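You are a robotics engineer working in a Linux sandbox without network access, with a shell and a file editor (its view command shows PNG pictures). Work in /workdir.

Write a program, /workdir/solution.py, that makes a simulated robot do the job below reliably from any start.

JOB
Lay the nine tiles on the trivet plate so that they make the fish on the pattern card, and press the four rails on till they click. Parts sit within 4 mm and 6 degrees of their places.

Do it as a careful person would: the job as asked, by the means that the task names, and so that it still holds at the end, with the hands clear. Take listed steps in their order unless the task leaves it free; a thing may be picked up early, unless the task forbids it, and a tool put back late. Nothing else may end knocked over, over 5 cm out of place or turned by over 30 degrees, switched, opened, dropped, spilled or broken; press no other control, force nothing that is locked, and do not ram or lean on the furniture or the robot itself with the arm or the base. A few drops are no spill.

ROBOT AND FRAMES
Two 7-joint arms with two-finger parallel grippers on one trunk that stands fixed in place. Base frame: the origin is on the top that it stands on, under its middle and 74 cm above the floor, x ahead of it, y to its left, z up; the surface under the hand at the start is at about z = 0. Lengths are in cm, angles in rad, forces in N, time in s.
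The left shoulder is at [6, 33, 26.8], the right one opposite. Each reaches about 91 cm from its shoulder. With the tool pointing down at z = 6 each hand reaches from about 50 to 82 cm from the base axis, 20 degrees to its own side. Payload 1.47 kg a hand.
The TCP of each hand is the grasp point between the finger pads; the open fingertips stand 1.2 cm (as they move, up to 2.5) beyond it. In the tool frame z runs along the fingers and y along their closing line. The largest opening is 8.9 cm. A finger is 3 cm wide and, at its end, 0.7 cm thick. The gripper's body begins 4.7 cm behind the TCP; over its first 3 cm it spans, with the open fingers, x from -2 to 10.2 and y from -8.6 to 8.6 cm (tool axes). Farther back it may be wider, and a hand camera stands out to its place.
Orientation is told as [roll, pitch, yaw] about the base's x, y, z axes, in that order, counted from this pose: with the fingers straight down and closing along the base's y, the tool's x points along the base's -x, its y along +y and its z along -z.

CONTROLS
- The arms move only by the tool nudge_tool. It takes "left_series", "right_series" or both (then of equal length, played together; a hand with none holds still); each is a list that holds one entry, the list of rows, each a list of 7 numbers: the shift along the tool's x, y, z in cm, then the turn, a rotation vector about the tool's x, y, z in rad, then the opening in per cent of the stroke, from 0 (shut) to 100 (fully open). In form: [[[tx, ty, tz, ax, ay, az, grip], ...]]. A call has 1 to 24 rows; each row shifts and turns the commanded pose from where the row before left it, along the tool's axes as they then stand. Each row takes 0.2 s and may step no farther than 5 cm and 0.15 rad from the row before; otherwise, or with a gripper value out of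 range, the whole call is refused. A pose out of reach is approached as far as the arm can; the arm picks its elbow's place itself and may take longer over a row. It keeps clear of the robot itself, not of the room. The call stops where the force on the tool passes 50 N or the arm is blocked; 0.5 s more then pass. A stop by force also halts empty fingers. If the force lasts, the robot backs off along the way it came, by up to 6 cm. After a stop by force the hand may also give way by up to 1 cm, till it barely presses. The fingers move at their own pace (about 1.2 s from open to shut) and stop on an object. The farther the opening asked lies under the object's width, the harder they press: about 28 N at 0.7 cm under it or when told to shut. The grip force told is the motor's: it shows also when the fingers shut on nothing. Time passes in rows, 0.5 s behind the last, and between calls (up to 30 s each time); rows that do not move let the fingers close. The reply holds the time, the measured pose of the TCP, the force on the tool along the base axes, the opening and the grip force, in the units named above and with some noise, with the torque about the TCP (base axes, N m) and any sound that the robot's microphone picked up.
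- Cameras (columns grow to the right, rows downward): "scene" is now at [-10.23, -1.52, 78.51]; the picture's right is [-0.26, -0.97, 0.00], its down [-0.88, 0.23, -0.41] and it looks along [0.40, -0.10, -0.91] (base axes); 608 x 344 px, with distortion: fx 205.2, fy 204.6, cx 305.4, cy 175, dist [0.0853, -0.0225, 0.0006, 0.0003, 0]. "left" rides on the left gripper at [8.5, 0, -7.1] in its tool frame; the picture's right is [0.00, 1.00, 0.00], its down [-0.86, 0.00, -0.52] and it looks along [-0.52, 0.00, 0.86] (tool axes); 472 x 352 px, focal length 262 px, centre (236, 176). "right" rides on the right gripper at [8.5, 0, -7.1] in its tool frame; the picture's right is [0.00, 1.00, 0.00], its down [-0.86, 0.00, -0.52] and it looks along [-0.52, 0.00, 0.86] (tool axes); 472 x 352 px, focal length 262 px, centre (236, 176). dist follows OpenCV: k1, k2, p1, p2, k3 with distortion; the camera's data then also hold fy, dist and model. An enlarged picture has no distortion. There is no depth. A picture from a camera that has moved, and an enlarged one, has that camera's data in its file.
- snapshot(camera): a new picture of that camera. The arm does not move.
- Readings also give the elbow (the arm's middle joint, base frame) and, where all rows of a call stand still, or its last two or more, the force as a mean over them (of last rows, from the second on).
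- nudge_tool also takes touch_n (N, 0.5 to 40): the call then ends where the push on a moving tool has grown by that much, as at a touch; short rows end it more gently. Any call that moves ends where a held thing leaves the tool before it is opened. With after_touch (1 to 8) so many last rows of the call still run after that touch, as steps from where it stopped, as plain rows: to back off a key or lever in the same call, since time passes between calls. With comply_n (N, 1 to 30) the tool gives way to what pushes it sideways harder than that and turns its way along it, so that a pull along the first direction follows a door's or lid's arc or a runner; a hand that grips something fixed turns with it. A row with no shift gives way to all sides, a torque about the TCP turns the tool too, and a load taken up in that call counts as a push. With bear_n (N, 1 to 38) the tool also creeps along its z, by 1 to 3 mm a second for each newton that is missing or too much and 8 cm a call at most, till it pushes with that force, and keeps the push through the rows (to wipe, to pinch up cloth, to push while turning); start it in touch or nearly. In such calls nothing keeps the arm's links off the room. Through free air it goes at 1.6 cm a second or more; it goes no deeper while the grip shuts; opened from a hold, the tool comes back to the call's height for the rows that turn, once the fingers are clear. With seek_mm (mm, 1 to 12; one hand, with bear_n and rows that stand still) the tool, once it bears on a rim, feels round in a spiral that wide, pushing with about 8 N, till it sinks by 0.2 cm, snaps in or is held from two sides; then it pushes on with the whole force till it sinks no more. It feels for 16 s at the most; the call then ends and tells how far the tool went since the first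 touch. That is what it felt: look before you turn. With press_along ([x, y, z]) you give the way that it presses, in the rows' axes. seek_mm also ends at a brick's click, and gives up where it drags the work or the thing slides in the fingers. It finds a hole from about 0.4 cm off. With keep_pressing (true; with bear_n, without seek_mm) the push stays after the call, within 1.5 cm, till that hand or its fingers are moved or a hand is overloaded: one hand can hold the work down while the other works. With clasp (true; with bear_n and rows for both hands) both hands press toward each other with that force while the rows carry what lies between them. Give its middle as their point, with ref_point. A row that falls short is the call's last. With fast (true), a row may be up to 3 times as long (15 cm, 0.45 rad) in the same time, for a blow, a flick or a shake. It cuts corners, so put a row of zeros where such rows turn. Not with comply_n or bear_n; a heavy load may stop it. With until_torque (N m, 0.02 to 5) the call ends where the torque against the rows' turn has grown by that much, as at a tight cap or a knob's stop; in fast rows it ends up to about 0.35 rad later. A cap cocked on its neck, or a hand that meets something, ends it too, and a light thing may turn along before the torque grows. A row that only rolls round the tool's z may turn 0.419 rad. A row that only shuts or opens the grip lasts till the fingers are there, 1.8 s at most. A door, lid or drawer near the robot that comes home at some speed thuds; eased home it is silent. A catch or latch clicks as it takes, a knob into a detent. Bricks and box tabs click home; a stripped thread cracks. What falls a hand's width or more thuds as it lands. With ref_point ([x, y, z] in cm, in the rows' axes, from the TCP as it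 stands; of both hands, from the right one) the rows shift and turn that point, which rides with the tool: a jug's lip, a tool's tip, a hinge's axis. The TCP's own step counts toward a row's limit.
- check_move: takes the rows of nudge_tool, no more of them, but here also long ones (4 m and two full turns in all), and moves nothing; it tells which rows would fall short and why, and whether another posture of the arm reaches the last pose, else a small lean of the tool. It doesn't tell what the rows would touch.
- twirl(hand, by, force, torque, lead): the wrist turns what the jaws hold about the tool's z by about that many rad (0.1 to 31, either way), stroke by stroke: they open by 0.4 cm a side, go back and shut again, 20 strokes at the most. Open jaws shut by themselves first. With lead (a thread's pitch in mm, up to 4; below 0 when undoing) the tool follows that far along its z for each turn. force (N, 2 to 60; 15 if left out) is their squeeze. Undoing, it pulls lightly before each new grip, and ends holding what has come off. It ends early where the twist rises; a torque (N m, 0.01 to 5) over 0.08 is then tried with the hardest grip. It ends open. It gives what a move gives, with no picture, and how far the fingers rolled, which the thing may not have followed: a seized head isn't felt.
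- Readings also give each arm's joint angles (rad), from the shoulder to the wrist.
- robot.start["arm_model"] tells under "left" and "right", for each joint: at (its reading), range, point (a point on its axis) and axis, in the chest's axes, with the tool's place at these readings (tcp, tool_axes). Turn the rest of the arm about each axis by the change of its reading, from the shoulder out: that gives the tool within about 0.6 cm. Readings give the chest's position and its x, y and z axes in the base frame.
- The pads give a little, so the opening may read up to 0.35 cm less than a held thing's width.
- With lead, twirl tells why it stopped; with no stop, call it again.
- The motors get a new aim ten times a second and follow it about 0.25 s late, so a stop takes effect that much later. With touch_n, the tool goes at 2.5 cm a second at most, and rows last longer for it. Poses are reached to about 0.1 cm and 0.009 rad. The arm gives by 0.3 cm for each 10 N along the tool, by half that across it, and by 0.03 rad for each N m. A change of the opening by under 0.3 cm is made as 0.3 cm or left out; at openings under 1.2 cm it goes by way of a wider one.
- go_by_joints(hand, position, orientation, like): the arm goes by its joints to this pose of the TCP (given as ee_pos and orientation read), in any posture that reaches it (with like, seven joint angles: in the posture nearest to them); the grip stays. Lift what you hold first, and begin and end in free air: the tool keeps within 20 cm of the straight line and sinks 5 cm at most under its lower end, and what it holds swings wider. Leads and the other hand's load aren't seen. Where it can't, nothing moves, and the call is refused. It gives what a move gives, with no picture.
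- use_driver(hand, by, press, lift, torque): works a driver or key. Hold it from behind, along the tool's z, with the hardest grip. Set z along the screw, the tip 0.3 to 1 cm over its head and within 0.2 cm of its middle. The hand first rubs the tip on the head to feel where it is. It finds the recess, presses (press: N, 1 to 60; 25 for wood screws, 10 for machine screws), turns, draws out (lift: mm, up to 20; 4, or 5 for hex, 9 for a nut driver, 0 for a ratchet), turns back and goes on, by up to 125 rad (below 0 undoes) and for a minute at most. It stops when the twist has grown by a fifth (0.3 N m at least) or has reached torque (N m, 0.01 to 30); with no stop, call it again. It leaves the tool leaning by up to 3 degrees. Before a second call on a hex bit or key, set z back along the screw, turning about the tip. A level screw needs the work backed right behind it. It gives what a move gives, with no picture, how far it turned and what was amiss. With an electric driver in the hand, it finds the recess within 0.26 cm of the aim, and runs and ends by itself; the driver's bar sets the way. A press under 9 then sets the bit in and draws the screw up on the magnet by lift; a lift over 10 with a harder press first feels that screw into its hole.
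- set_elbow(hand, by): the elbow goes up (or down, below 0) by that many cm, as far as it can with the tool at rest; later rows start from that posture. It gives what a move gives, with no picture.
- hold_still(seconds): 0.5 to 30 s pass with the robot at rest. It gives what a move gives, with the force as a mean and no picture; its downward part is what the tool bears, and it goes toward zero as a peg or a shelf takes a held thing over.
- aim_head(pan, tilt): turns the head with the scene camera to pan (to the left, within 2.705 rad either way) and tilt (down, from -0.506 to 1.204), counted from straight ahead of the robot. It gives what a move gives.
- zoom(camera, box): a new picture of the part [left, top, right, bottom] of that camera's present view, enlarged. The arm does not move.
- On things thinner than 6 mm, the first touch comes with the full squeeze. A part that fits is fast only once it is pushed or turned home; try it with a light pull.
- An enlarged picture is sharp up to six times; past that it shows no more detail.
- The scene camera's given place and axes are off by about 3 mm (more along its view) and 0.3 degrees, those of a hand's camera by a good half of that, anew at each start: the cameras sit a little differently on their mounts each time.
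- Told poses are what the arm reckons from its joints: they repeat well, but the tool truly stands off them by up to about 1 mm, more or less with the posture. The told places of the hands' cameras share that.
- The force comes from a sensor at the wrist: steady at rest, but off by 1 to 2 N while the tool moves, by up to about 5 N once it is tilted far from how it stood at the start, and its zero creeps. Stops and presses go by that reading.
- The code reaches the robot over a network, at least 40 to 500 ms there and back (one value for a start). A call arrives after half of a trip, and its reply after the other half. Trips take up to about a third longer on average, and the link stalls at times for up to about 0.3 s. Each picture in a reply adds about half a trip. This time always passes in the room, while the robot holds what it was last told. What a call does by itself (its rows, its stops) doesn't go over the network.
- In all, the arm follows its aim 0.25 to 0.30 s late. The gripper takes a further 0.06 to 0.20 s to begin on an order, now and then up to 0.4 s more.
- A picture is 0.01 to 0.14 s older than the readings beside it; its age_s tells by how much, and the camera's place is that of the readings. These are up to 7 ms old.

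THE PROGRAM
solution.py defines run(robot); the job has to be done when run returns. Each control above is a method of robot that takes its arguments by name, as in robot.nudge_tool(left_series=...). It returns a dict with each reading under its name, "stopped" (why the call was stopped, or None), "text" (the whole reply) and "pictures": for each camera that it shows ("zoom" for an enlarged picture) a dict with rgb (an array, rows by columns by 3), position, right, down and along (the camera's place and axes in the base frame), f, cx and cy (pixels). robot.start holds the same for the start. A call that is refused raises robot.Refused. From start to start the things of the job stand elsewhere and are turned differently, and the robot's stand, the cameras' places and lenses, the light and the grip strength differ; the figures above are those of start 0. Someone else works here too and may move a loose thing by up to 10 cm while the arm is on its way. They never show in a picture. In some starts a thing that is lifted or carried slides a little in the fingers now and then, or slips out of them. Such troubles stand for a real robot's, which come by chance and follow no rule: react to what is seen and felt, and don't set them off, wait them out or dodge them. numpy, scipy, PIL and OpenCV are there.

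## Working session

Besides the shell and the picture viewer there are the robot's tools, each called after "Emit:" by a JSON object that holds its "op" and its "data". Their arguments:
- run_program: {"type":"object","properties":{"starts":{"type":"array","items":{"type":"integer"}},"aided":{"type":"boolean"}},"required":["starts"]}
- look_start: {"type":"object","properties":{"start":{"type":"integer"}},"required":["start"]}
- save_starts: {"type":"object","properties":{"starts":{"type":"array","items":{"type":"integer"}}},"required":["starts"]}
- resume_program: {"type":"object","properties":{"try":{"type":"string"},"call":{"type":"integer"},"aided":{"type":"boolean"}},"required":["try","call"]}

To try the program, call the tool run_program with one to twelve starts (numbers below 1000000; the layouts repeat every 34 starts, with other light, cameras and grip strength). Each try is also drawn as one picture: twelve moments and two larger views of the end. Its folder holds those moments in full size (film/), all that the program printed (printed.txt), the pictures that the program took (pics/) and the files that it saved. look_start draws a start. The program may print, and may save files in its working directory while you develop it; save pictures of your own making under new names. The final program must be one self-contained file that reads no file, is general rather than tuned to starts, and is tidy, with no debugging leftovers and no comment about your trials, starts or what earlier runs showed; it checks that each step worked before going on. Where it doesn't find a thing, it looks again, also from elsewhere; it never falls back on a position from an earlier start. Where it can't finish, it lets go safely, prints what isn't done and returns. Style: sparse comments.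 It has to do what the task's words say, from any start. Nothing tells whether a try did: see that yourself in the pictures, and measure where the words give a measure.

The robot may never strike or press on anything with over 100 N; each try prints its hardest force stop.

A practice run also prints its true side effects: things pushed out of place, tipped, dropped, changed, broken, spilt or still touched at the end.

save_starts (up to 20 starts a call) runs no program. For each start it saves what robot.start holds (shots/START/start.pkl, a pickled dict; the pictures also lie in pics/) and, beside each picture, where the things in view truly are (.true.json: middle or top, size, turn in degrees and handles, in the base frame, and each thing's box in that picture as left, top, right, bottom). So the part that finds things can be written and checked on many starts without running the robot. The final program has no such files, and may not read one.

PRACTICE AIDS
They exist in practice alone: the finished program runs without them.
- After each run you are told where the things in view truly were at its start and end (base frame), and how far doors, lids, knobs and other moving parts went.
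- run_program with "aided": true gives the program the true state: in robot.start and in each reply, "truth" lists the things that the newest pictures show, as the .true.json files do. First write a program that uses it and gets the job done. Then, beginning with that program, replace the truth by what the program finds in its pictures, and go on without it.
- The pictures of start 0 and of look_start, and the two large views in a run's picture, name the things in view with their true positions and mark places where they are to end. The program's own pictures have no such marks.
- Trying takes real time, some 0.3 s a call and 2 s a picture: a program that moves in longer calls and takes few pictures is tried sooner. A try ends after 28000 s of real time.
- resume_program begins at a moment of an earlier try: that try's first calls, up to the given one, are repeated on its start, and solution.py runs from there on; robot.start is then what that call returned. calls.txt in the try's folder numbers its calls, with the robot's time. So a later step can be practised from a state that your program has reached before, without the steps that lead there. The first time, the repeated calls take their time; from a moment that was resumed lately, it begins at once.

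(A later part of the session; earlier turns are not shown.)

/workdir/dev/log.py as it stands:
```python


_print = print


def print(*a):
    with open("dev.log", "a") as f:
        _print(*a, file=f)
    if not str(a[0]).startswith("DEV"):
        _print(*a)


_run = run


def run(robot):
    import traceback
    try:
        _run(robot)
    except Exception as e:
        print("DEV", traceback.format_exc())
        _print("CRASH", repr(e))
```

View /workdir/runs/025_start59/film.png

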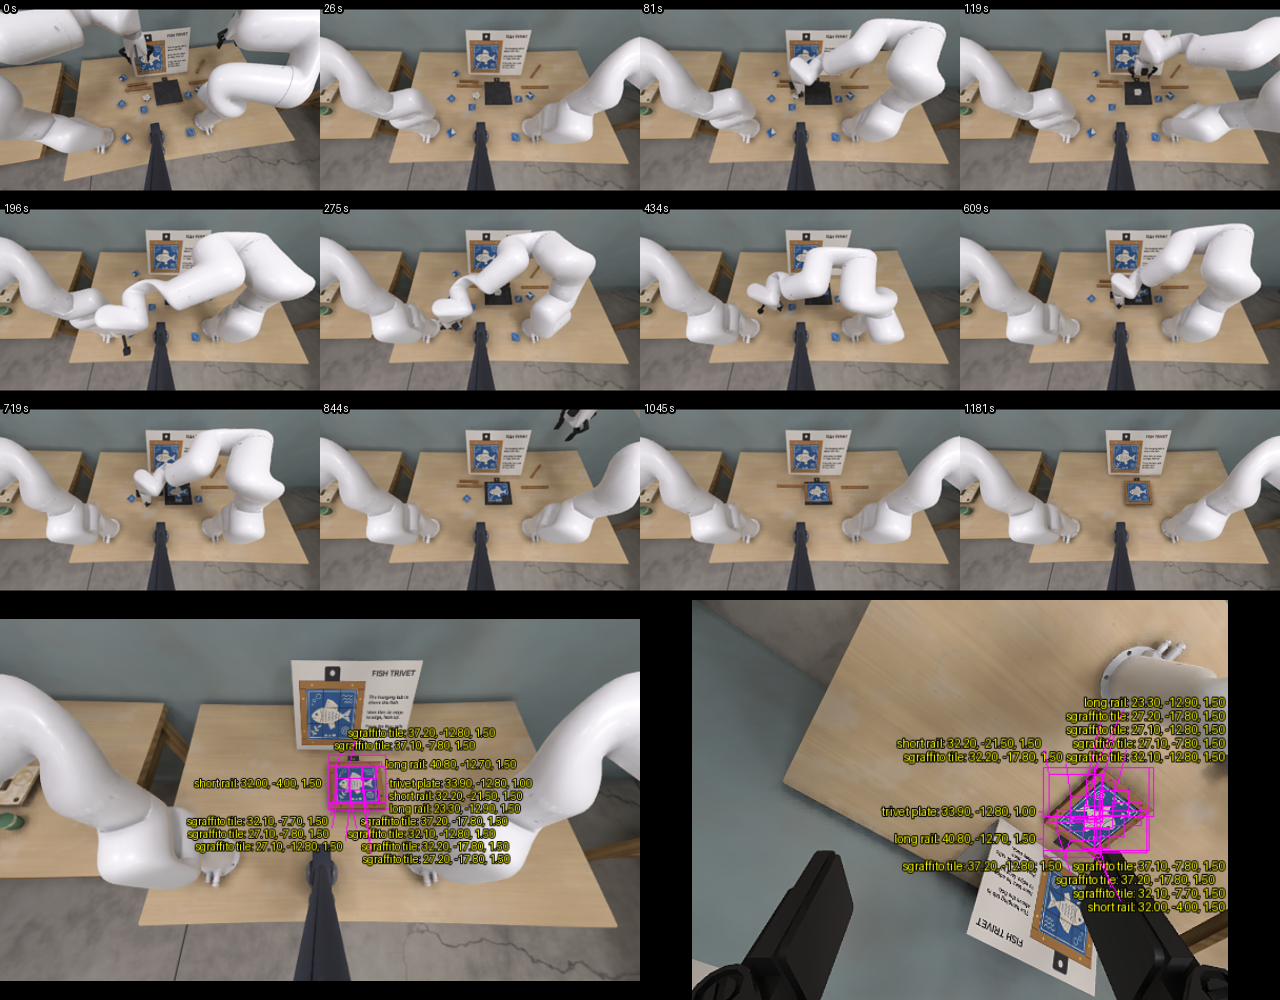

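```bash
cd /workdir && wc -l src/*.py && cat dev/build.sh && cat src/10_motion.py
```

```text
   267 src/10_motion.py
   547 src/20_vision.py
   209 src/30_rig.py
   176 src/40_plan.py
   386 src/50_bench.py
   470 src/60_job.py
  2055 total
#!/bin/bash
cd /workdir
if [ "$1" = final ]; then cat src/*.py | grep -v '# DEV$' > solution.py; else cat src/*.py dev/log.py "$@" > solution.py; fi
python -m pyflakes solution.py 2>/dev/null; python -c "import ast;ast.parse(open('/workdir/solution.py').read())"; wc -l solution.py
"""Lays the nine tiles on the trivet plate after the pattern card and presses the four rails on."""
import heapq
import itertools
from collections import Counter, namedtuple

import cv2
import numpy as np
from scipy import ndimage
from scipy.optimize import least_squares
from scipy.spatial import ConvexHull
from scipy.spatial.transform import Rotation

HANDS = ("left", "right")
DOWN = np.diag([-1.0, 1.0, -1.0])
UP = np.array([0.0, 0.0, 1.0])
STROKE, FINGER_HALF = 8.89, 1.5
CAMERA_AT = np.array([8.5, 0.0, -7.1])
CAMERA_TILT = 0.543

# Balls over the links: which frame, along the link, along the joint's axis, radius.
LINK_BALLS = [(0, -7, 0, 5.2), (0, 0, 1.5, 5.8), (1, 0, 7.5, 5.6), (1, 6, 7.5, 5.4), (1, 13, 7, 5.2), (1, 14, 1, 5.2),
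              (1, 19, 0, 5.2), (1, 25, 0, 5.4), (2, 0, -1.5, 5.6), (4, 0, -8.0, 5.2), (3, -31, -7.5, 5.2),
              (3, -26, -4, 5.4), (3, -20, 0, 4.8), (3, -14, 0, 4.6), (5, -8, 3, 5.0), (5, 0, 5.5, 4.8),
              (5, 0, -1, 5.2), (6, 0, 0, 5.0)]
LINK_RADII = np.array([b[3] for b in LINK_BALLS])

CARD_LEAN = np.radians(30)
CARD_FOOT, CARD_HALF, CARD_TOP, CARD_BACK = -9.9, 21.0, 27.0, 10.0
CARD_PICTURE, CARD_SCALE = (-7.5, 14.0), 1.15
BORDER, FACE_SCALE = 7.06, 0.993
PATTERN_SCALE, PATTERN_HALF = 25, 195
SQUARE = np.array([(-1, -1), (1, -1), (1, 1), (-1, 1)], float)
TABLE_LOW, TABLE_HIGH = (-25, -85), (95, 85)

LEVEL, RAISED, ANYHOW = [0, 1, 5], [0, 1, 2, 5], [0, 1, 2, 3, 4, 5]

THICKNESS, TILE_SIDE, PITCH = 1.2, 5.0, 5.1
CELLS = np.array([(x, y) for y in (1, 0, -1) for x in (-1, 0, 1)], float)
PLATE_HALF, PLATE_TOP, PIN_LINE = 9.8, 0.9, 8.75
LAID_TOP = PLATE_TOP + THICKNESS
RAIL_WIDTH, HOLE_RADIUS = 2.1, 0.35
RAIL_HALF, RAIL_HOLES = (7.65, 9.8), (5.05, 6.05)
PINS = np.vstack([SQUARE * (PIN_LINE, RAIL_HOLES[0]), SQUARE * (RAIL_HOLES[1], PIN_LINE)])


def wrap(a):
    return (a + np.pi) % (2 * np.pi) - np.pi


def unit(a):
    return np.array([np.cos(a), np.sin(a)])


def turn2(a):
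    return np.array([[np.cos(a), -np.sin(a)], [np.sin(a), np.cos(a)]])


def turn3(a):
    return Rotation.from_rotvec([0, 0, a]).as_matrix()


def compose(a, b):
    """Planar pose b, given in the frame a, in the frame that a is given in."""
    return np.r_[a[:2] + turn2(a[2]) @ np.asarray(b[:2]), wrap(a[2] + b[2])]


def relative(a, b):
    return np.r_[turn2(-a[2]) @ (np.asarray(b[:2]) - a[:2]), wrap(b[2] - a[2])]


def tool_axes(yaw, pitch=0.0):
    """Tool axes for a yaw about the vertical and a pitch about the closing line."""
    yaw, pitch = np.broadcast_arrays(yaw, pitch)
    angles = np.stack([pitch.ravel(), yaw.ravel()], 1)
    return (Rotation.from_euler("yz", angles).as_matrix() @ DOWN).reshape(yaw.shape + (3, 3))


def tip_length(opening):
    """How far the fingertips stand beyond the TCP."""
    return float(np.interp(opening, [0, 0.8, 2.1, 3.6, 5.0, 6.2, 7.6, 8.9],
                           [2.44, 2.48, 2.51, 2.45, 2.27, 2.05, 1.69, 1.19]))


def box_distance(d):
    return np.linalg.norm(np.maximum(d, 0), axis=-1) + np.minimum(d.max(-1), 0)


def segment_distance(points, a, b):
    ab = b - a
    t = np.clip((points - a) @ ab / max(ab @ ab, 1e-9), 0, 1)
    return np.linalg.norm(points - a - t[..., None] * ab, axis=-1)


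def gripper_balls(opening):
    """Balls (x, y, z, radius) in the tool frame that cover the gripper and its camera."""
    knuckle = np.interp(opening, [0, 2.7, 5.5, 8.9], [5.2, 6.5, 7.6, 8.7])
    knuckle_z = np.interp(opening, [0, 2.7, 5.5, 8.9], [-4.0, -4.6, -5.4, -6.9])
    tip = tip_length(opening)
    balls = [(9.4, 0, -8.1, 2.3), (6.2, 0, -10.5, 1.0), (-4.2, 0, -9.0, 1.9), (-4.2, 0, -10.8, 1.9),
             (0, 0, -16.5, 4.1), (0, 0, -19.5, 4.3), (0, 0, -24.0, 4.8), (0, 0, -27.0, 4.8), (0, -4.2, -16.7, 1.5)]
    for s in (-1, 1):
        balls += [(0, s * (knuckle - 0.9), knuckle_z, 1.2), (0, s * (opening / 2 + 1.0), tip - 4.0, 1.7),
                  (0, s * (opening / 2 + 0.5), tip - 1.4, 1.5), (0, s * 2.0, -9.0, 3.3), (0, s * 1.3, -13.0, 3.8)]
        balls += [(x, s * y, -5.9, 1.4) for x in (-1.5, 1.5) for y in (1.3, 3.8)]
    return np.array(balls, float)


class Arm:
    """Kinematics of one arm, for many postures at once."""

    def __init__(self, start, hand):
        model = start["arm_model"][hand]
        chest, origin = np.array(start["chest axes"]).T, np.array(start["chest position"])
        self.zero = np.array(model["at"])
        self.low, self.high = np.array(model["range"]).T
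        self.points = np.array(model["point"]) @ chest.T + origin
        axes = np.array(model["axis"]) @ chest.T
        self.axes = axes / np.linalg.norm(axes, axis=1)[:, None]
        self.cross = np.array([np.cross(np.eye(3), a) for a in self.axes])
        self.tcp = chest @ model["tcp"] + origin
        self.tool = Rotation.from_matrix(chest @ np.array(model["tool_axes"]).T).as_matrix()
        self.base = self.points[0, :2]
        self.sense = np.sign(self.axes[0, 2])

    def forward(self, q):
        q = np.atleast_2d(q)
        d = (q - self.zero)[..., None, None]
        steps = np.eye(3) + np.sin(d) * self.cross + (1 - np.cos(d)) * (self.cross @ self.cross)
        R, t = np.tile(np.eye(3), (len(q), 1, 1)), np.zeros((len(q), 3))
        points, axes = np.empty((2, len(q), 7, 3))
        for i in range(7):
            points[:, i], axes[:, i] = R @ self.points[i] + t, R @ self.axes[i]
            R = R @ steps[:, i]
            t = points[:, i] - R @ self.points[i]
        return R @ self.tcp + t, R @ self.tool, points, axes

    def inverse(self, q, p, R, rounds):
        """Least joint motion from q toward the poses; also tells which were reached."""
        for k in range(rounds + 1):
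            at, axes_now, points, axes = self.forward(q)
            turn = Rotation.from_matrix(R @ axes_now.transpose(0, 2, 1)).as_rotvec()
            error = np.concatenate([(p - at) / 30, turn], 1)
            if k == rounds or np.abs(error).max() < 5e-4:
                return q, np.abs(error).max(1) < 4e-3
            J = np.concatenate([np.cross(axes, at[:, None] - points) / 30, axes], 2)
            JJ = J.transpose(0, 2, 1) @ J + 5e-4 * np.eye(6)
            dq = (J @ np.linalg.solve(JJ, error[..., None]))[..., 0]
            dq *= np.minimum(1, 0.5 / (np.abs(dq).max(1, keepdims=True) + 1e-9))
            q = np.clip(q + dq, self.low + 0.03, self.high - 0.03)

    def postures(self, p, R):
        """Distinct postures that reach a pose."""
        offset = p[:2] - self.base
        azimuth = self.sense * np.arctan2(offset[1], offset[0])
        lean = np.interp(np.linalg.norm(offset), [25, 45, 75], [-0.4, 0.2, 1.0])
        seeds = [(azimuth, lean, 0, 2.0, 0, 1.0, 0)]
        seeds += [(azimuth + s * u, side, -s * u, 2.0, 0, 1.0, 0) for s in (-1, 1)
                  for u, side in ((0.4, lean), (0.8, lean), (0.5, 0.6), (1.0, 0.5), (1.0, 1.0), (1.5, 0.4), (1.5, 0.9))]
        q = np.array(seeds, float)
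        q[:, 0] = np.clip(wrap(q[:, 0]), -3, 3)
        twist = self.forward(q)[1].transpose(0, 2, 1) @ R
        roll = np.arctan2(twist[:, 1, 0] - twist[:, 0, 1], twist[:, 0, 0] + twist[:, 1, 1])
        q[:, 6] = roll * np.sign(self.axes[6] @ self.tool[:, 2])
        other = q[np.abs(q[:, 6]) > 2.0] * [1, 1, 1, 1, 1, 1, -1]
        q, reached = self.inverse(np.vstack([q, other]), p, R, 25)
        found = []
        for one in q[reached]:
            if all(np.abs(one - f).max() > 0.2 for f in found):
                found.append(one)
        return np.array(found).reshape(-1, 7)

    def strain(self, q):
        """Grows toward the joints' ends, with a swung elbow and with a stretched arm."""
        margin = np.minimum(q - self.low, self.high - q)
        return (8 * np.maximum(0.3 - margin, 0).sum(-1) + 0.8 * np.abs(q[..., 4])
                + 0.15 * np.abs(q[..., 2]) + 7 * np.maximum(1.0 - q[..., 3], 0))

    def balls(self, q):
        """Centres of the balls that cover the links (radii in LINK_BALLS), and the tool's pose."""
        p, R, points, axes = self.forward(q)
        upper = self.sense * axes[:, 2]
        fore = self.sense * axes[:, 4]
        frames = ((points[:, 0], np.broadcast_to(UP, p.shape), axes[:, 1]), (points[:, 0], upper, axes[:, 1]),
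                  (points[:, 3], upper, axes[:, 3]), (points[:, 4], fore, axes[:, 3]),
                  (points[:, 3], fore, axes[:, 3]), (points[:, 4], fore, axes[:, 5]),
                  (p - 24.7 * R[:, :, 2], -R[:, :, 2], axes[:, 5]))
        centres = [frames[k][0] + along * frames[k][1] + self.sense * side * frames[k][2]
                   for k, along, side, _ in LINK_BALLS]
        return np.stack(centres, 1), p, R


class Room:
    """What the arms have to keep clear of: the card, the wall behind it, the camera post and each other."""

    def __init__(self, start):
        self.arms = {h: Arm(start, h) for h in HANDS}
        self.joints = {h: np.array(start[h + "_joint angles"]) for h in HANDS}
        self.card = self.rest = None

    def place_card(self, card):
        self.card = card
        self.rest = self.rest or {h: self.resting_posture(h) for h in HANDS}

    def card_distance(self, points):
        local = (points[..., :2] - self.card[:2]) @ turn2(self.card[2])
        front = (CARD_FOOT - local[..., 1]) * np.cos(CARD_LEAN) + points[..., 2] * np.sin(CARD_LEAN)
        face = np.maximum(front, points[..., 2] - CARD_TOP)
        card = box_distance(np.stack([face, np.abs(local[..., 0]) - CARD_HALF], -1))
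        wall = CARD_BACK - 0.08 * np.abs(local[..., 0]) - local[..., 1]
        return np.minimum(card, wall)

    @staticmethod
    def post_distance(points):
        foot = box_distance(np.stack([np.linalg.norm(points[..., :2], axis=-1) - 5.0, points[..., 2] - 4.2], -1))
        bracket = box_distance(np.abs(points - [-3.1, 0, 8.9]) - [10.8, 2.7, 1.2])
        neck = segment_distance(points, np.array([0, 0, 5.0]), np.array([0, 0, 6.0])) - 3.5
        pole = segment_distance(points, np.array([0, 0, 10.0]), np.array([-16.0, 0, 72])) - 2.2
        head = np.linalg.norm(points - [-14, 0, 78], axis=-1) - 10
        return np.minimum.reduce([foot, bracket, neck, pole, head])

    def fixed_distance(self, points):
        columns = [segment_distance(points, np.r_[arm.base, 0], np.r_[arm.base, 20]) - 6.2 for arm in self.arms.values()]
        return np.minimum.reduce([self.card_distance(points), self.post_distance(points), *columns])

    def body_balls(self, hand, q, opening):
        links, p, R = self.arms[hand].balls(q)
        balls = gripper_balls(opening)
        tool = p[:, None] + balls[:, :3] @ R.transpose(0, 2, 1)
        return np.concatenate([links, tool], 1), np.r_[LINK_RADII, balls[:, 3]]

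    def clearance(self, hand, q, opening, others):
        """Free space round the arm in each posture: to the room, and to the robot itself with the other arm so posed."""
        points, radii = self.body_balls(hand, q, opening)
        links, upper = len(LINK_RADII), 8
        room = (points[:, :links + 1, 2] - radii[:links + 1] - 1).min(1)
        slack = np.where(np.arange(len(radii)) < links, 1.5, 0)
        room = np.minimum(room, (self.card_distance(points) - radii - slack).min(1))
        body = self.post_distance(points)
        for h, arm in self.arms.items():
            column = segment_distance(points, np.r_[arm.base, 0], np.r_[arm.base, 20]) - 4.8
            if h == hand:
                column[:, :upper] = np.inf
                gaps = np.linalg.norm(points[:, links - 4:, None] - points[:, None, :upper], axis=-1)
                column[:, links - 4:] = np.minimum(column[:, links - 4:], (gaps - LINK_RADII[:upper]).min(-1))
            else:
                centres, sizes = self.body_balls(h, others[h], STROKE)
                squares = (points ** 2).sum(-1)[..., None] + (centres[0] ** 2).sum(-1) - 2 * points @ centres[0].T
                column = np.minimum(column, (np.sqrt(np.maximum(squares, 0)) - sizes).min(-1))
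            body = np.minimum(body, column)
        return room, (body - radii).min(1)

    def resting_posture(self, hand):
        """Hand held high and out of the way: swung round to the back, or leaning back where the wall stands close."""
        arm = self.arms[hand]
        side = np.sign(arm.base[1])
        swung = [(first, 0, arm.sense * side * azimuth - first, 0.9, 0, np.pi - 0.9, 1.5)
                 for first in np.linspace(-2.8, 2.8, 29) for azimuth in np.arange(1.0, 2.7, 0.2)]
        leaning = [(-arm.sense * side * azimuth, -0.8, 0, 1.6, 0, np.pi - 0.8, 1.5) for azimuth in np.arange(0, 1.5, 0.15)]
        q = np.array([posture for posture in swung if abs(posture[2]) < 2.8] + leaning)
        working = np.array([-arm.sense * side * 0.9, 0, 0, 1.6, 0, np.pi - 1.6, 0])
        way = np.linspace(working, q, 8)[2:]
        points, radii = self.body_balls(hand, way.reshape(-1, 7), STROKE)
        wall = (self.card_distance(points) - radii).min(1).reshape(len(way), -1)
        bulge = (points[-len(q):, 3, :2] - arm.base) @ unit(-side * 0.9)
        cost = (np.maximum(10 - wall[-1], 0) + 5 * np.maximum(4 - wall.min(0), 0) + np.abs(q[:, 0] + q[:, 2])
                + np.where(q[:, 1] < 0, 6, np.maximum(bulge, -5) + 0.5 * np.abs(q[:, [0, 2]]).sum(1)))
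        return q[cost.argmin()]
```

```bash
cd /workdir && cat src/30_rig.py src/40_plan.py
```

```text
class Setback(Exception):
    """A step did not work out; the caller may try it another way."""


class Rig:
    """The robot's controls, with poses as arrays and moves checked against the room."""

    def __init__(self, robot):
        self.robot = robot
        self.room = Room(robot.start)
        self.state = dict(robot.start)
        self.reply = robot.start
        self.grip = {h: 100.0 for h in HANDS}
        self.mount = {h: np.zeros(6) for h in HANDS}
        self.head = None
        self.random = np.random.default_rng(0)

    def call(self, name, **arguments):
        try:
            self.reply = getattr(self.robot, name)(**arguments)
        except self.robot.Refused as refusal:
            raise Setback(f"{name} refused: {refusal}") from None
        self.state.update(self.reply)
        for h in HANDS:
            self.room.joints[h] = np.array(self.state[h + "_joint angles"])
        return self.reply

    def pose(self, hand):
        R = Rotation.from_euler("xyz", self.state[hand + "_orientation"]).as_matrix() @ DOWN
        return np.array(self.state[hand + "_ee_pos"]), R

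    def opening(self, hand):
        return self.state[hand + "_opening"]

    def rows(self, hand, poses, step, turn=0.14):
        p, R = self.pose(hand)
        rows = []
        for goal, axes in poses:
            twist = Rotation.from_matrix(R.T @ axes).as_rotvec()
            n = int(np.ceil(max(np.linalg.norm(goal - p) / step, np.linalg.norm(twist) / turn, 1e-6)))
            for _ in range(n):
                rows.append([*map(float, R.T @ (goal - p) / n), *map(float, twist / n), self.grip[hand]])
                R = R @ Rotation.from_rotvec(twist / n).as_matrix()
            p = goal
        return rows

    def nudge(self, hand, rows, **options):
        """Plays the rows; returns why they were stopped, if they were."""
        for i in range(0, len(rows), 24):
            if self.call("nudge_tool", **{hand + "_series": [rows[i:i + 24]]}, **options)["stopped"]:
                return self.reply["stopped"]
        return None

    def glide(self, hand, poses, step=4.0, **options):
        return self.nudge(hand, self.rows(hand, poses, step), **options)

    def shift(self, hand, by, step=4.0, **options):
        p, R = self.pose(hand)
        return self.glide(hand, [(p + by, R)], step, **options)

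    def set_opening(self, hand, opening):
        grip = float(np.clip(100 * opening / STROKE, 0, 100))
        if grip != self.grip[hand] or abs(self.opening(hand) - opening) > 0.3:
            self.grip[hand] = grip
            self.nudge(hand, [[0, 0, 0, 0, 0, 0, grip]])

    def travel(self, hand, goal):
        """Goes by the joints to a posture, on a way that is clear."""
        arm = self.room.arms[hand]
        for _ in range(3):
            start, rest = self.room.joints[hand], self.room.rest[hand]
            way = self.find_way(hand, start, goal)
            if way is None:
                out, back = self.find_way(hand, start, rest), self.find_way(hand, rest, goal)
                if out is None or back is None:
                    raise Setback(f"no clear way for the {hand} arm")
                way = out + back[1:]
            for q in [q for a, b in zip(way, way[1:]) for q in self.split_leg(arm, a, b)]:
                self.go(hand, q)
                joints = arm.forward([q, self.room.joints[hand]])[2]
                print("DEV ASTRAY", hand, q.round(2), self.room.joints[hand].round(2)) if np.abs(joints[0] - joints[1]).max() > 3 else 0  # DEV
                if np.abs(joints[0] - joints[1]).max() > 4 and q is not goal:
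                    break
            else:
                return
        raise Setback(f"the {hand} arm does not keep to its way")

    def go(self, hand, q, halvings=2):
        """One leg by the joints; where that is refused, by halves, and at last in a straight line."""
        arm, start = self.room.arms[hand], self.room.joints[hand]
        p, R = (v[0] for v in arm.forward(q)[:2])
        angles = Rotation.from_matrix(R @ DOWN).as_euler("xyz")
        try:
            self.call("go_by_joints", hand=hand, position=p.tolist(), orientation=angles.tolist(), like=q.tolist())
        except Setback:
            print("DEV REFUSED", hand, self.room.joints[hand].round(2), q.round(2), p.round(0), halvings)  # DEV
            end, reached = arm.inverse(start[None], p, R, 15)
            if halvings:
                for part_way in ((start + q) / 2, q):
                    self.go(hand, part_way, halvings - 1)
            elif reached[0] and np.min(self.room.clearance(hand, np.linspace(start, end[0], 8), self.opening(hand), self.room.joints)) > 1:
                self.glide(hand, [(p, R)], 2.0)
            else:
                raise
        if self.reply["stopped"] or np.linalg.norm(self.pose(hand)[0] - p) > 1.5:
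            raise Setback(f"the {hand} arm was held up: {self.reply['stopped']}")

    def split_leg(self, arm, a, b):
        t = np.linspace(0, 1, 9)[:, None]
        p = arm.forward(a + t * (b - a))[0]
        if segment_distance(p, p[0], p[-1]).max() < 12 and p[:, 2].min() > min(p[0, 2], p[-1, 2]) - 3:
            return [b]
        return self.split_leg(arm, a, (a + b) / 2) + self.split_leg(arm, (a + b) / 2, b)

    def waypoints(self, arm, ends, count, scatter):
        """Postures to go by: the ends raised, and scattered ones with the tool hanging down."""
        p, R = arm.forward(ends)[:2]
        raised, lifted = arm.inverse(np.tile(ends, (2, 1)), np.r_[p + 10 * UP, p + 24 * UP], np.r_[R, R], 15)
        q = ends[0] + self.random.uniform(-0.1, 1.1, (count, 7)) * (ends[1] - ends[0]) + self.random.normal(0, scatter, (count, 7))
        q = np.clip(q - self.random.uniform(0, 0.6, (count, 1)) * np.eye(7)[1], arm.low + 0.1, arm.high - 0.1)
        p, R = arm.forward(q)[:2]
        yaws = np.arctan2(-R[:, 1, 0] - R[:, 0, 1], R[:, 1, 1] - R[:, 0, 0])
        q, reached = arm.inverse(q, np.c_[p[:, :2], np.clip(p[:, 2], 18, 55)], tool_axes(yaws), 12)
        return np.r_[raised[lifted], q[reached]]

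    def find_way(self, hand, start, goal):
        """Postures with clear straight legs between them, or None."""
        arm, opening = self.room.arms[hand], self.opening(hand)

        def leeway(q):
            """Room, room to the robot itself, height, the wrist's distance from the first axis, and the tool's hang."""
            at, axes, points, _ = arm.forward(q)
            wrist = np.linalg.norm(points[:, 5, :2] - arm.base, axis=1)
            return np.stack([*self.room.clearance(hand, q, opening, self.room.joints), at[:, 2], wrist, -axes[:, 2, 2]], 1)

        def clear(a, b):
            return (leeway(np.linspace(a, b, 4 + int(np.abs(b - a).max() / 0.05))) > needs).all()

        ends = np.array([start, goal])
        needs = np.minimum((3, 2, 9, 9, 0.5), leeway(ends).min(0) - (0.3, 0.3, 0.7, 0.5, 0.1))
        if clear(start, goal):
            return [start, goal]
        for count, scatter in ((30, 0.3), (150, 0.35), (600, 0.5), (1500, 0.8)):
            nodes = self.waypoints(arm, ends, count, scatter)
            nodes = np.r_[ends, nodes[(leeway(nodes) > needs + (0.5, 0.5, 0, 2, 0)).all(1)]]
            apart = np.linalg.norm((nodes[:, None] - nodes) * (1, 1, 1, 1, 0.7, 0.7, 0.3), axis=-1)
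            queue, done = [(0, 0, [0])], set()
            while queue:
                _, length, way = heapq.heappop(queue)
                i = way[-1]
                if i in done or len(way) > 1 and not clear(nodes[way[-2]], nodes[i]):
                    continue
                if i == 1:
                    return [*nodes[way[:-1]], goal]
                done.add(i)
                for j in {1, *np.argsort(apart[i])[:16].tolist()} - done:
                    heapq.heappush(queue, (length + apart[i, j] + 1.3 * apart[j, 1], length + apart[i, j] + 0.4, way + [j]))

    def best_posture(self, hand, poses, margin, opening, drop):
        """The easiest posture for any of the poses that is clear there and so much lower, as (cost, posture)."""
        arm = self.room.arms[hand]
        q = np.vstack([arm.postures(p, R) for p, R in poses])
        if not len(q):
            return np.inf, None
        at, axes = arm.forward(q)[:2]
        low, reached = arm.inverse(q, at - drop * UP, axes, 8)
        room = np.min([self.room.clearance(hand, state, opening, self.room.rest) for state in (q, low)], axis=(0, 1))
        cost = np.maximum(arm.strain(q), arm.strain(low)) + 0.1 * np.abs(q - self.room.joints[hand]).sum(1)
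        cost[(room < margin) | ~reached | (drop > 0) & (np.minimum(low - arm.low, arm.high - low).min(1) < 0.1)] = np.inf
        return cost.min(), q[cost.argmin()]

    def settle(self, hand, p, R):
        """Goes to a pose, anew where the joints came to rest too far off."""
        for _ in range(3):
            at, axes = self.pose(hand)
            if np.linalg.norm((at - p)[:2]) + 4 * abs(Rotation.from_matrix(axes @ R.T).as_rotvec()[2]) < 0.085:
                return
            self.glide(hand, [(p, R)], 2.0)

    def bear(self, hand, force, rows=()):
        """Pushes down with a force, at rest and then through the rows."""
        rest = [[0, 0, 0, 0, 0, 0, self.grip[hand]]] * 3
        return self.nudge(hand, rest + list(rows), bear_n=force, press_along=(-self.pose(hand)[1][2]).tolist())

    def feel(self, hand, by):
        """Moves slowly; tells whether it met something."""
        return self.shift(hand, by, 0.13, touch_n=4) is not None

    def look(self, hand):
        picture = self.call("snapshot", camera=hand)["pictures"][hand]
        return View(picture, self.pose(hand), self.opening(hand), self.mount[hand])

    def aim(self, pan, tilt):
        self.call("aim_head", pan=float(np.clip(pan, -2.7, 2.7)), tilt=float(np.clip(tilt, 0, 1.2)))
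        self.head = self.call("snapshot", camera="scene")["pictures"]["scene"]

    def zoom(self, points):
        """An enlarged picture from the head that holds the points."""
        head = self.head
        local = (points - head["position"]) @ np.array([head["right"], head["down"], head["along"]]).T
        lens = np.array([[head["f"], 0, head["cx"]], [0, head.get("fy", head["f"]), head["cy"]], [0, 0, 1]])
        rays = at_height(np.clip(local[:, :2] / np.maximum(local[:, 2:], 1), -1.6, 1.6), 1)
        pixels = cv2.projectPoints(rays, np.zeros(3), np.zeros(3), lens, np.array(head.get("dist", [0] * 5), float))[0][:, 0]
        size = np.array(np.shape(head["rgb"])[1::-1])
        low = np.clip(pixels.min(0), 0, size - 30)
        box = np.r_[low, np.clip(pixels.max(0), low + 30, size)]
        return View(self.call("zoom", camera="scene", box=box.astype(int).tolist())["pictures"]["zoom"])


CARRY_GAP, HOVER = 3.1, 6.0
SHALLOW, DEEP = 0.7, 0.9

Grip = namedtuple("Grip", "offset axes")
Take = namedtuple("Take", "hand grip posture margin cost")
Plan = namedtuple("Plan", "cost margin hand grip hover goal spin bend")


class Part:
    """A tile (told by its cell) or a rail (0 short, 1 long), with the middle and the axes of its top face."""

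    def __init__(self, centre, axes, tile=None, rail=None, on_edge=False):
        self.centre, self.axes, self.tile, self.rail, self.on_edge = centre, axes, tile, rail, on_edge
        self.turns = np.arange(4) * np.pi / 2 if rail is None else np.array([0, np.pi])
        self.seat, self.clicked = None, False

    @property
    def name(self):
        return f"tile {self.tile + 1}" if self.rail is None else ("a short rail", "a long rail")[self.rail]

    @property
    def pose(self):
        return flat_pose(self.centre, self.axes)

    @property
    def thickness(self):
        return RAIL_WIDTH if self.on_edge else THICKNESS

    @property
    def width(self):
        return TILE_SIDE if self.rail is None else THICKNESS if self.on_edge else RAIL_WIDTH

    @property
    def half(self):
        return np.array([TILE_SIDE / 2 if self.rail is None else RAIL_HALF[self.rail], self.width / 2])

    def lay(self, pose, top):
        self.centre, self.axes = np.r_[pose[:2], top], turn3(pose[2])

    def lies_on(self, level):
        slack = 0.3 if self.rail is None else 0.45
        return abs(self.centre[2] - self.thickness - level) < slack and self.axes[2, 2] > np.cos(0.065)

    def distance(self, points):
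        """Distance to the part and to all that is under it."""
        local = (points - self.centre) @ self.axes
        return box_distance(np.concatenate([np.abs(local[..., :2]) - self.half, local[..., 2:]], -1))

    def tool(self, grip):
        return self.centre + self.axes @ grip.offset, self.axes @ grip.axes

    def rim(self):
        """Points round the part, in its own frame."""
        t = np.linspace(0, 1, 12, endpoint=False)[:, None, None]
        return at_height(((SQUARE + t * (np.roll(SQUARE, 1, 0) - SQUARE)) * self.half).reshape(-1, 2), 0)

    def grip(self, depth, turn, pitch=0.0, shift=0.0):
        R = tool_axes(turn, pitch)
        return Grip([shift, 0, 1.5 * abs(np.sin(pitch)) - depth] - tip_length(self.width) * R[:, 2], R)

    def any_grips(self):
        """Tool poses in the part's frame, also leaning and off the middle."""
        shifts = (0,) if self.rail is None else (0, -3.5, 3.5, -5.5, 5.5)
        return [self.grip(DEEP, *way) for way in itertools.product(self.turns, (0, -0.25, 0.25, -0.5, 0.5), shifts)]


def tool_for(grip, pose, top):
    """The tool's pose that holds a part level at a planar pose; takes one pose or many."""
    turn = Rotation.from_rotvec(pose[..., 2:] * UP).as_matrix()
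    return at_height(pose[..., :2], top) + turn @ grip.offset, turn @ grip.axes


def fingertips(p, R, opening, tip):
    """Points on the ends of the two fingers."""
    across = np.linspace(-FINGER_HALF, FINGER_HALF, 7)
    return p + [(x, s * (opening / 2 + y), tip) for x in across for s in (-1, 1) for y in (0, 0.6)] @ R.T


def carry_way(start, goal, spin, bend):
    t = np.linspace(0, 1, 20)[:, None]
    line = goal[:2] - start[:2]
    across = turn2(np.pi / 2) @ line / (np.linalg.norm(line) + 1e-6)
    turn = spin + wrap(goal[2] - start[2] - spin)
    return np.c_[start[:2] + t * line + bend * np.sin(np.pi * t) * across, start[2] + turn * np.clip(1.5 * t - 0.3, 0, 1)]


class Planner:
    """Chooses hand, grip and way for carrying a part low over the table, by playing the arm's motion through."""

    def __init__(self, room):
        self.room = room
        self.missed = []

    def margins(self, hand, q, opening):
        room, body = self.room.clearance(hand, q, opening, self.room.rest)
        return np.minimum(room, body - 0.5)

    def doubt(self, hand, p, R):
        """Cost of a grip that is like one that failed before."""
        return sum(3 * (abs(R[:, 1] @ axes[:, 1]) > 0.9) + 3 * (hand == used and R[:, 0] @ axes[:, 0] > 0.9)
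                   for used, at, axes in self.missed if np.linalg.norm(p - at) < 1.5)

    def takes(self, part, grips, distance):
        """Ways to take the part where it lies; `distance` tells what is near it."""
        found = []
        for hand, grip in itertools.product(HANDS, grips):
            p, R = part.tool(grip)
            tips = fingertips(p, R, part.width + 1.1, tip_length(part.width))
            arm = self.room.arms[hand]
            q = arm.postures(p, R) if tips[:, 2].min() > 0.1 and R[2, 2] < -0.7 else []
            if not len(q):
                continue
            room = distance(tips).min()
            margin = np.minimum(self.margins(hand, q, part.width + 1.1), 1.4 + 7 * room)
            extra = (6 * max(0.5 - room, 0) + 3 * np.arccos(-grip.axes[2, 2]) + 0.3 * np.abs(grip.offset[0])
                     + 4 * (tips - part.centre).dot(part.axes[:, 2]).min() + 4 * DEEP + self.doubt(hand, p, R))
            cost = arm.strain(q) + 2 * np.maximum(3 - margin, 0)
            found += [Take(hand, grip, q[i], margin[i], extra) for i in np.argsort(cost)[:4] if margin[i] > -0.3]
        return found

    def plans(self, part, takes, goals, top, bends=(0,)):
        """Plans for bringing the part to any of the goals, best first."""
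        found = []
        for hand, arm in self.room.arms.items():
            options = [(take, goal, spin, bend) for take in takes if take.hand == hand for goal in goals for bend in bends
                       for spin in wrap(goal[2] - part.pose[2]) + np.array([0, -2, 2]) * np.pi if abs(spin) < 4.8]
            if not options:
                continue
            ways = np.array([carry_way(part.pose, *option[1:]) for option in options])
            ways = np.concatenate([ways, ways[:, -1:]], 1)
            tops = np.r_[np.full(ways.shape[1] - 1, CARRY_GAP + part.thickness), top]
            p, R = map(np.array, zip(*(tool_for(option[0].grip, way, tops) for option, way in zip(options, ways))))
            q = np.array([option[0].posture for option in options])
            at, axes = arm.forward(q)[:2]
            hover, good = arm.inverse(q, at + HOVER * UP, axes, 8)
            track = [hover]
            for k in range(ways.shape[1]):
                q, reached = arm.inverse(q, p[:, k], R[:, k], 4)
                good &= reached & (np.minimum(q - arm.low, arm.high - q).min(1) > 0.1)
                track.append(q)
            track = np.stack(track, 1)
            for i in np.flatnonzero(good):
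                (_, grip, _, margin, extra), goal, spin, bend = options[i]
                load = np.array([placed(pose, part.rim()) for pose in ways[i, 1:]]) + (CARRY_GAP + 0.6) * UP
                margin = min(margin, self.margins(hand, track[i], part.width + 1.1).min(),
                             self.room.fixed_distance(load).min() + 1.0)
                cost = (extra + arm.strain(track[i]).max() + 2 * max(3.5 - margin, 0)
                        + 0.1 * np.abs(np.diff(track[i], axis=0)).sum() + 0.03 * abs(bend))
                found.append(Plan(cost, margin, hand, grip, hover[i], goal, spin, bend))
        return sorted(found, key=lambda plan: plan.cost)

    def routes(self, part, takes, goals, top):
        """As plans, on curved ways too where the straight ones are tight."""
        found = self.plans(part, takes, goals, top)
        if not found or found[0].margin < min(2.5, max(take.margin for take in takes) - 0.3):
            found += self.plans(part, takes, goals, top, (-16, -8, 8, 16))
        return sorted((plan for plan in found if plan.margin > -0.3), key=lambda plan: plan.cost)

    def drag(self, part, way):
        """A plan for drawing a part along with the shut fingers set on its top, or None."""
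        found = []
        for hand, yaw, pitch in itertools.product(HANDS, np.arange(8) * np.pi / 4, (0, -0.3, 0.3, -0.55, 0.55)):
            arm, R = self.room.arms[hand], tool_axes(yaw, pitch)
            offset = -R @ (-1.5 * np.sign(R[2, 0]) * (pitch != 0), 0, tip_length(0))
            q = arm.postures(part.centre + offset, R)
            if not len(q):
                continue
            hover, above = arm.inverse(q, part.centre + offset + HOVER * UP, R, 8)
            end, along = arm.inverse(q, part.centre + offset + np.r_[way, 0], R, 8)
            margin = np.min([self.margins(hand, posture, 0) for posture in (hover, q, end)], axis=0)
            cost = arm.strain(q) + 2 * np.maximum(3 - margin, 0) + 3 * abs(pitch) + self.doubt(hand, part.centre + offset, R)
            found += [Plan(cost[i], margin[i], hand, Grip(part.axes.T @ offset, part.axes.T @ R), hover[i], way, 0, 0)
                      for i in np.flatnonzero(above & along & (margin > 0))]
        return min(found, key=lambda plan: plan.cost, default=None)
```

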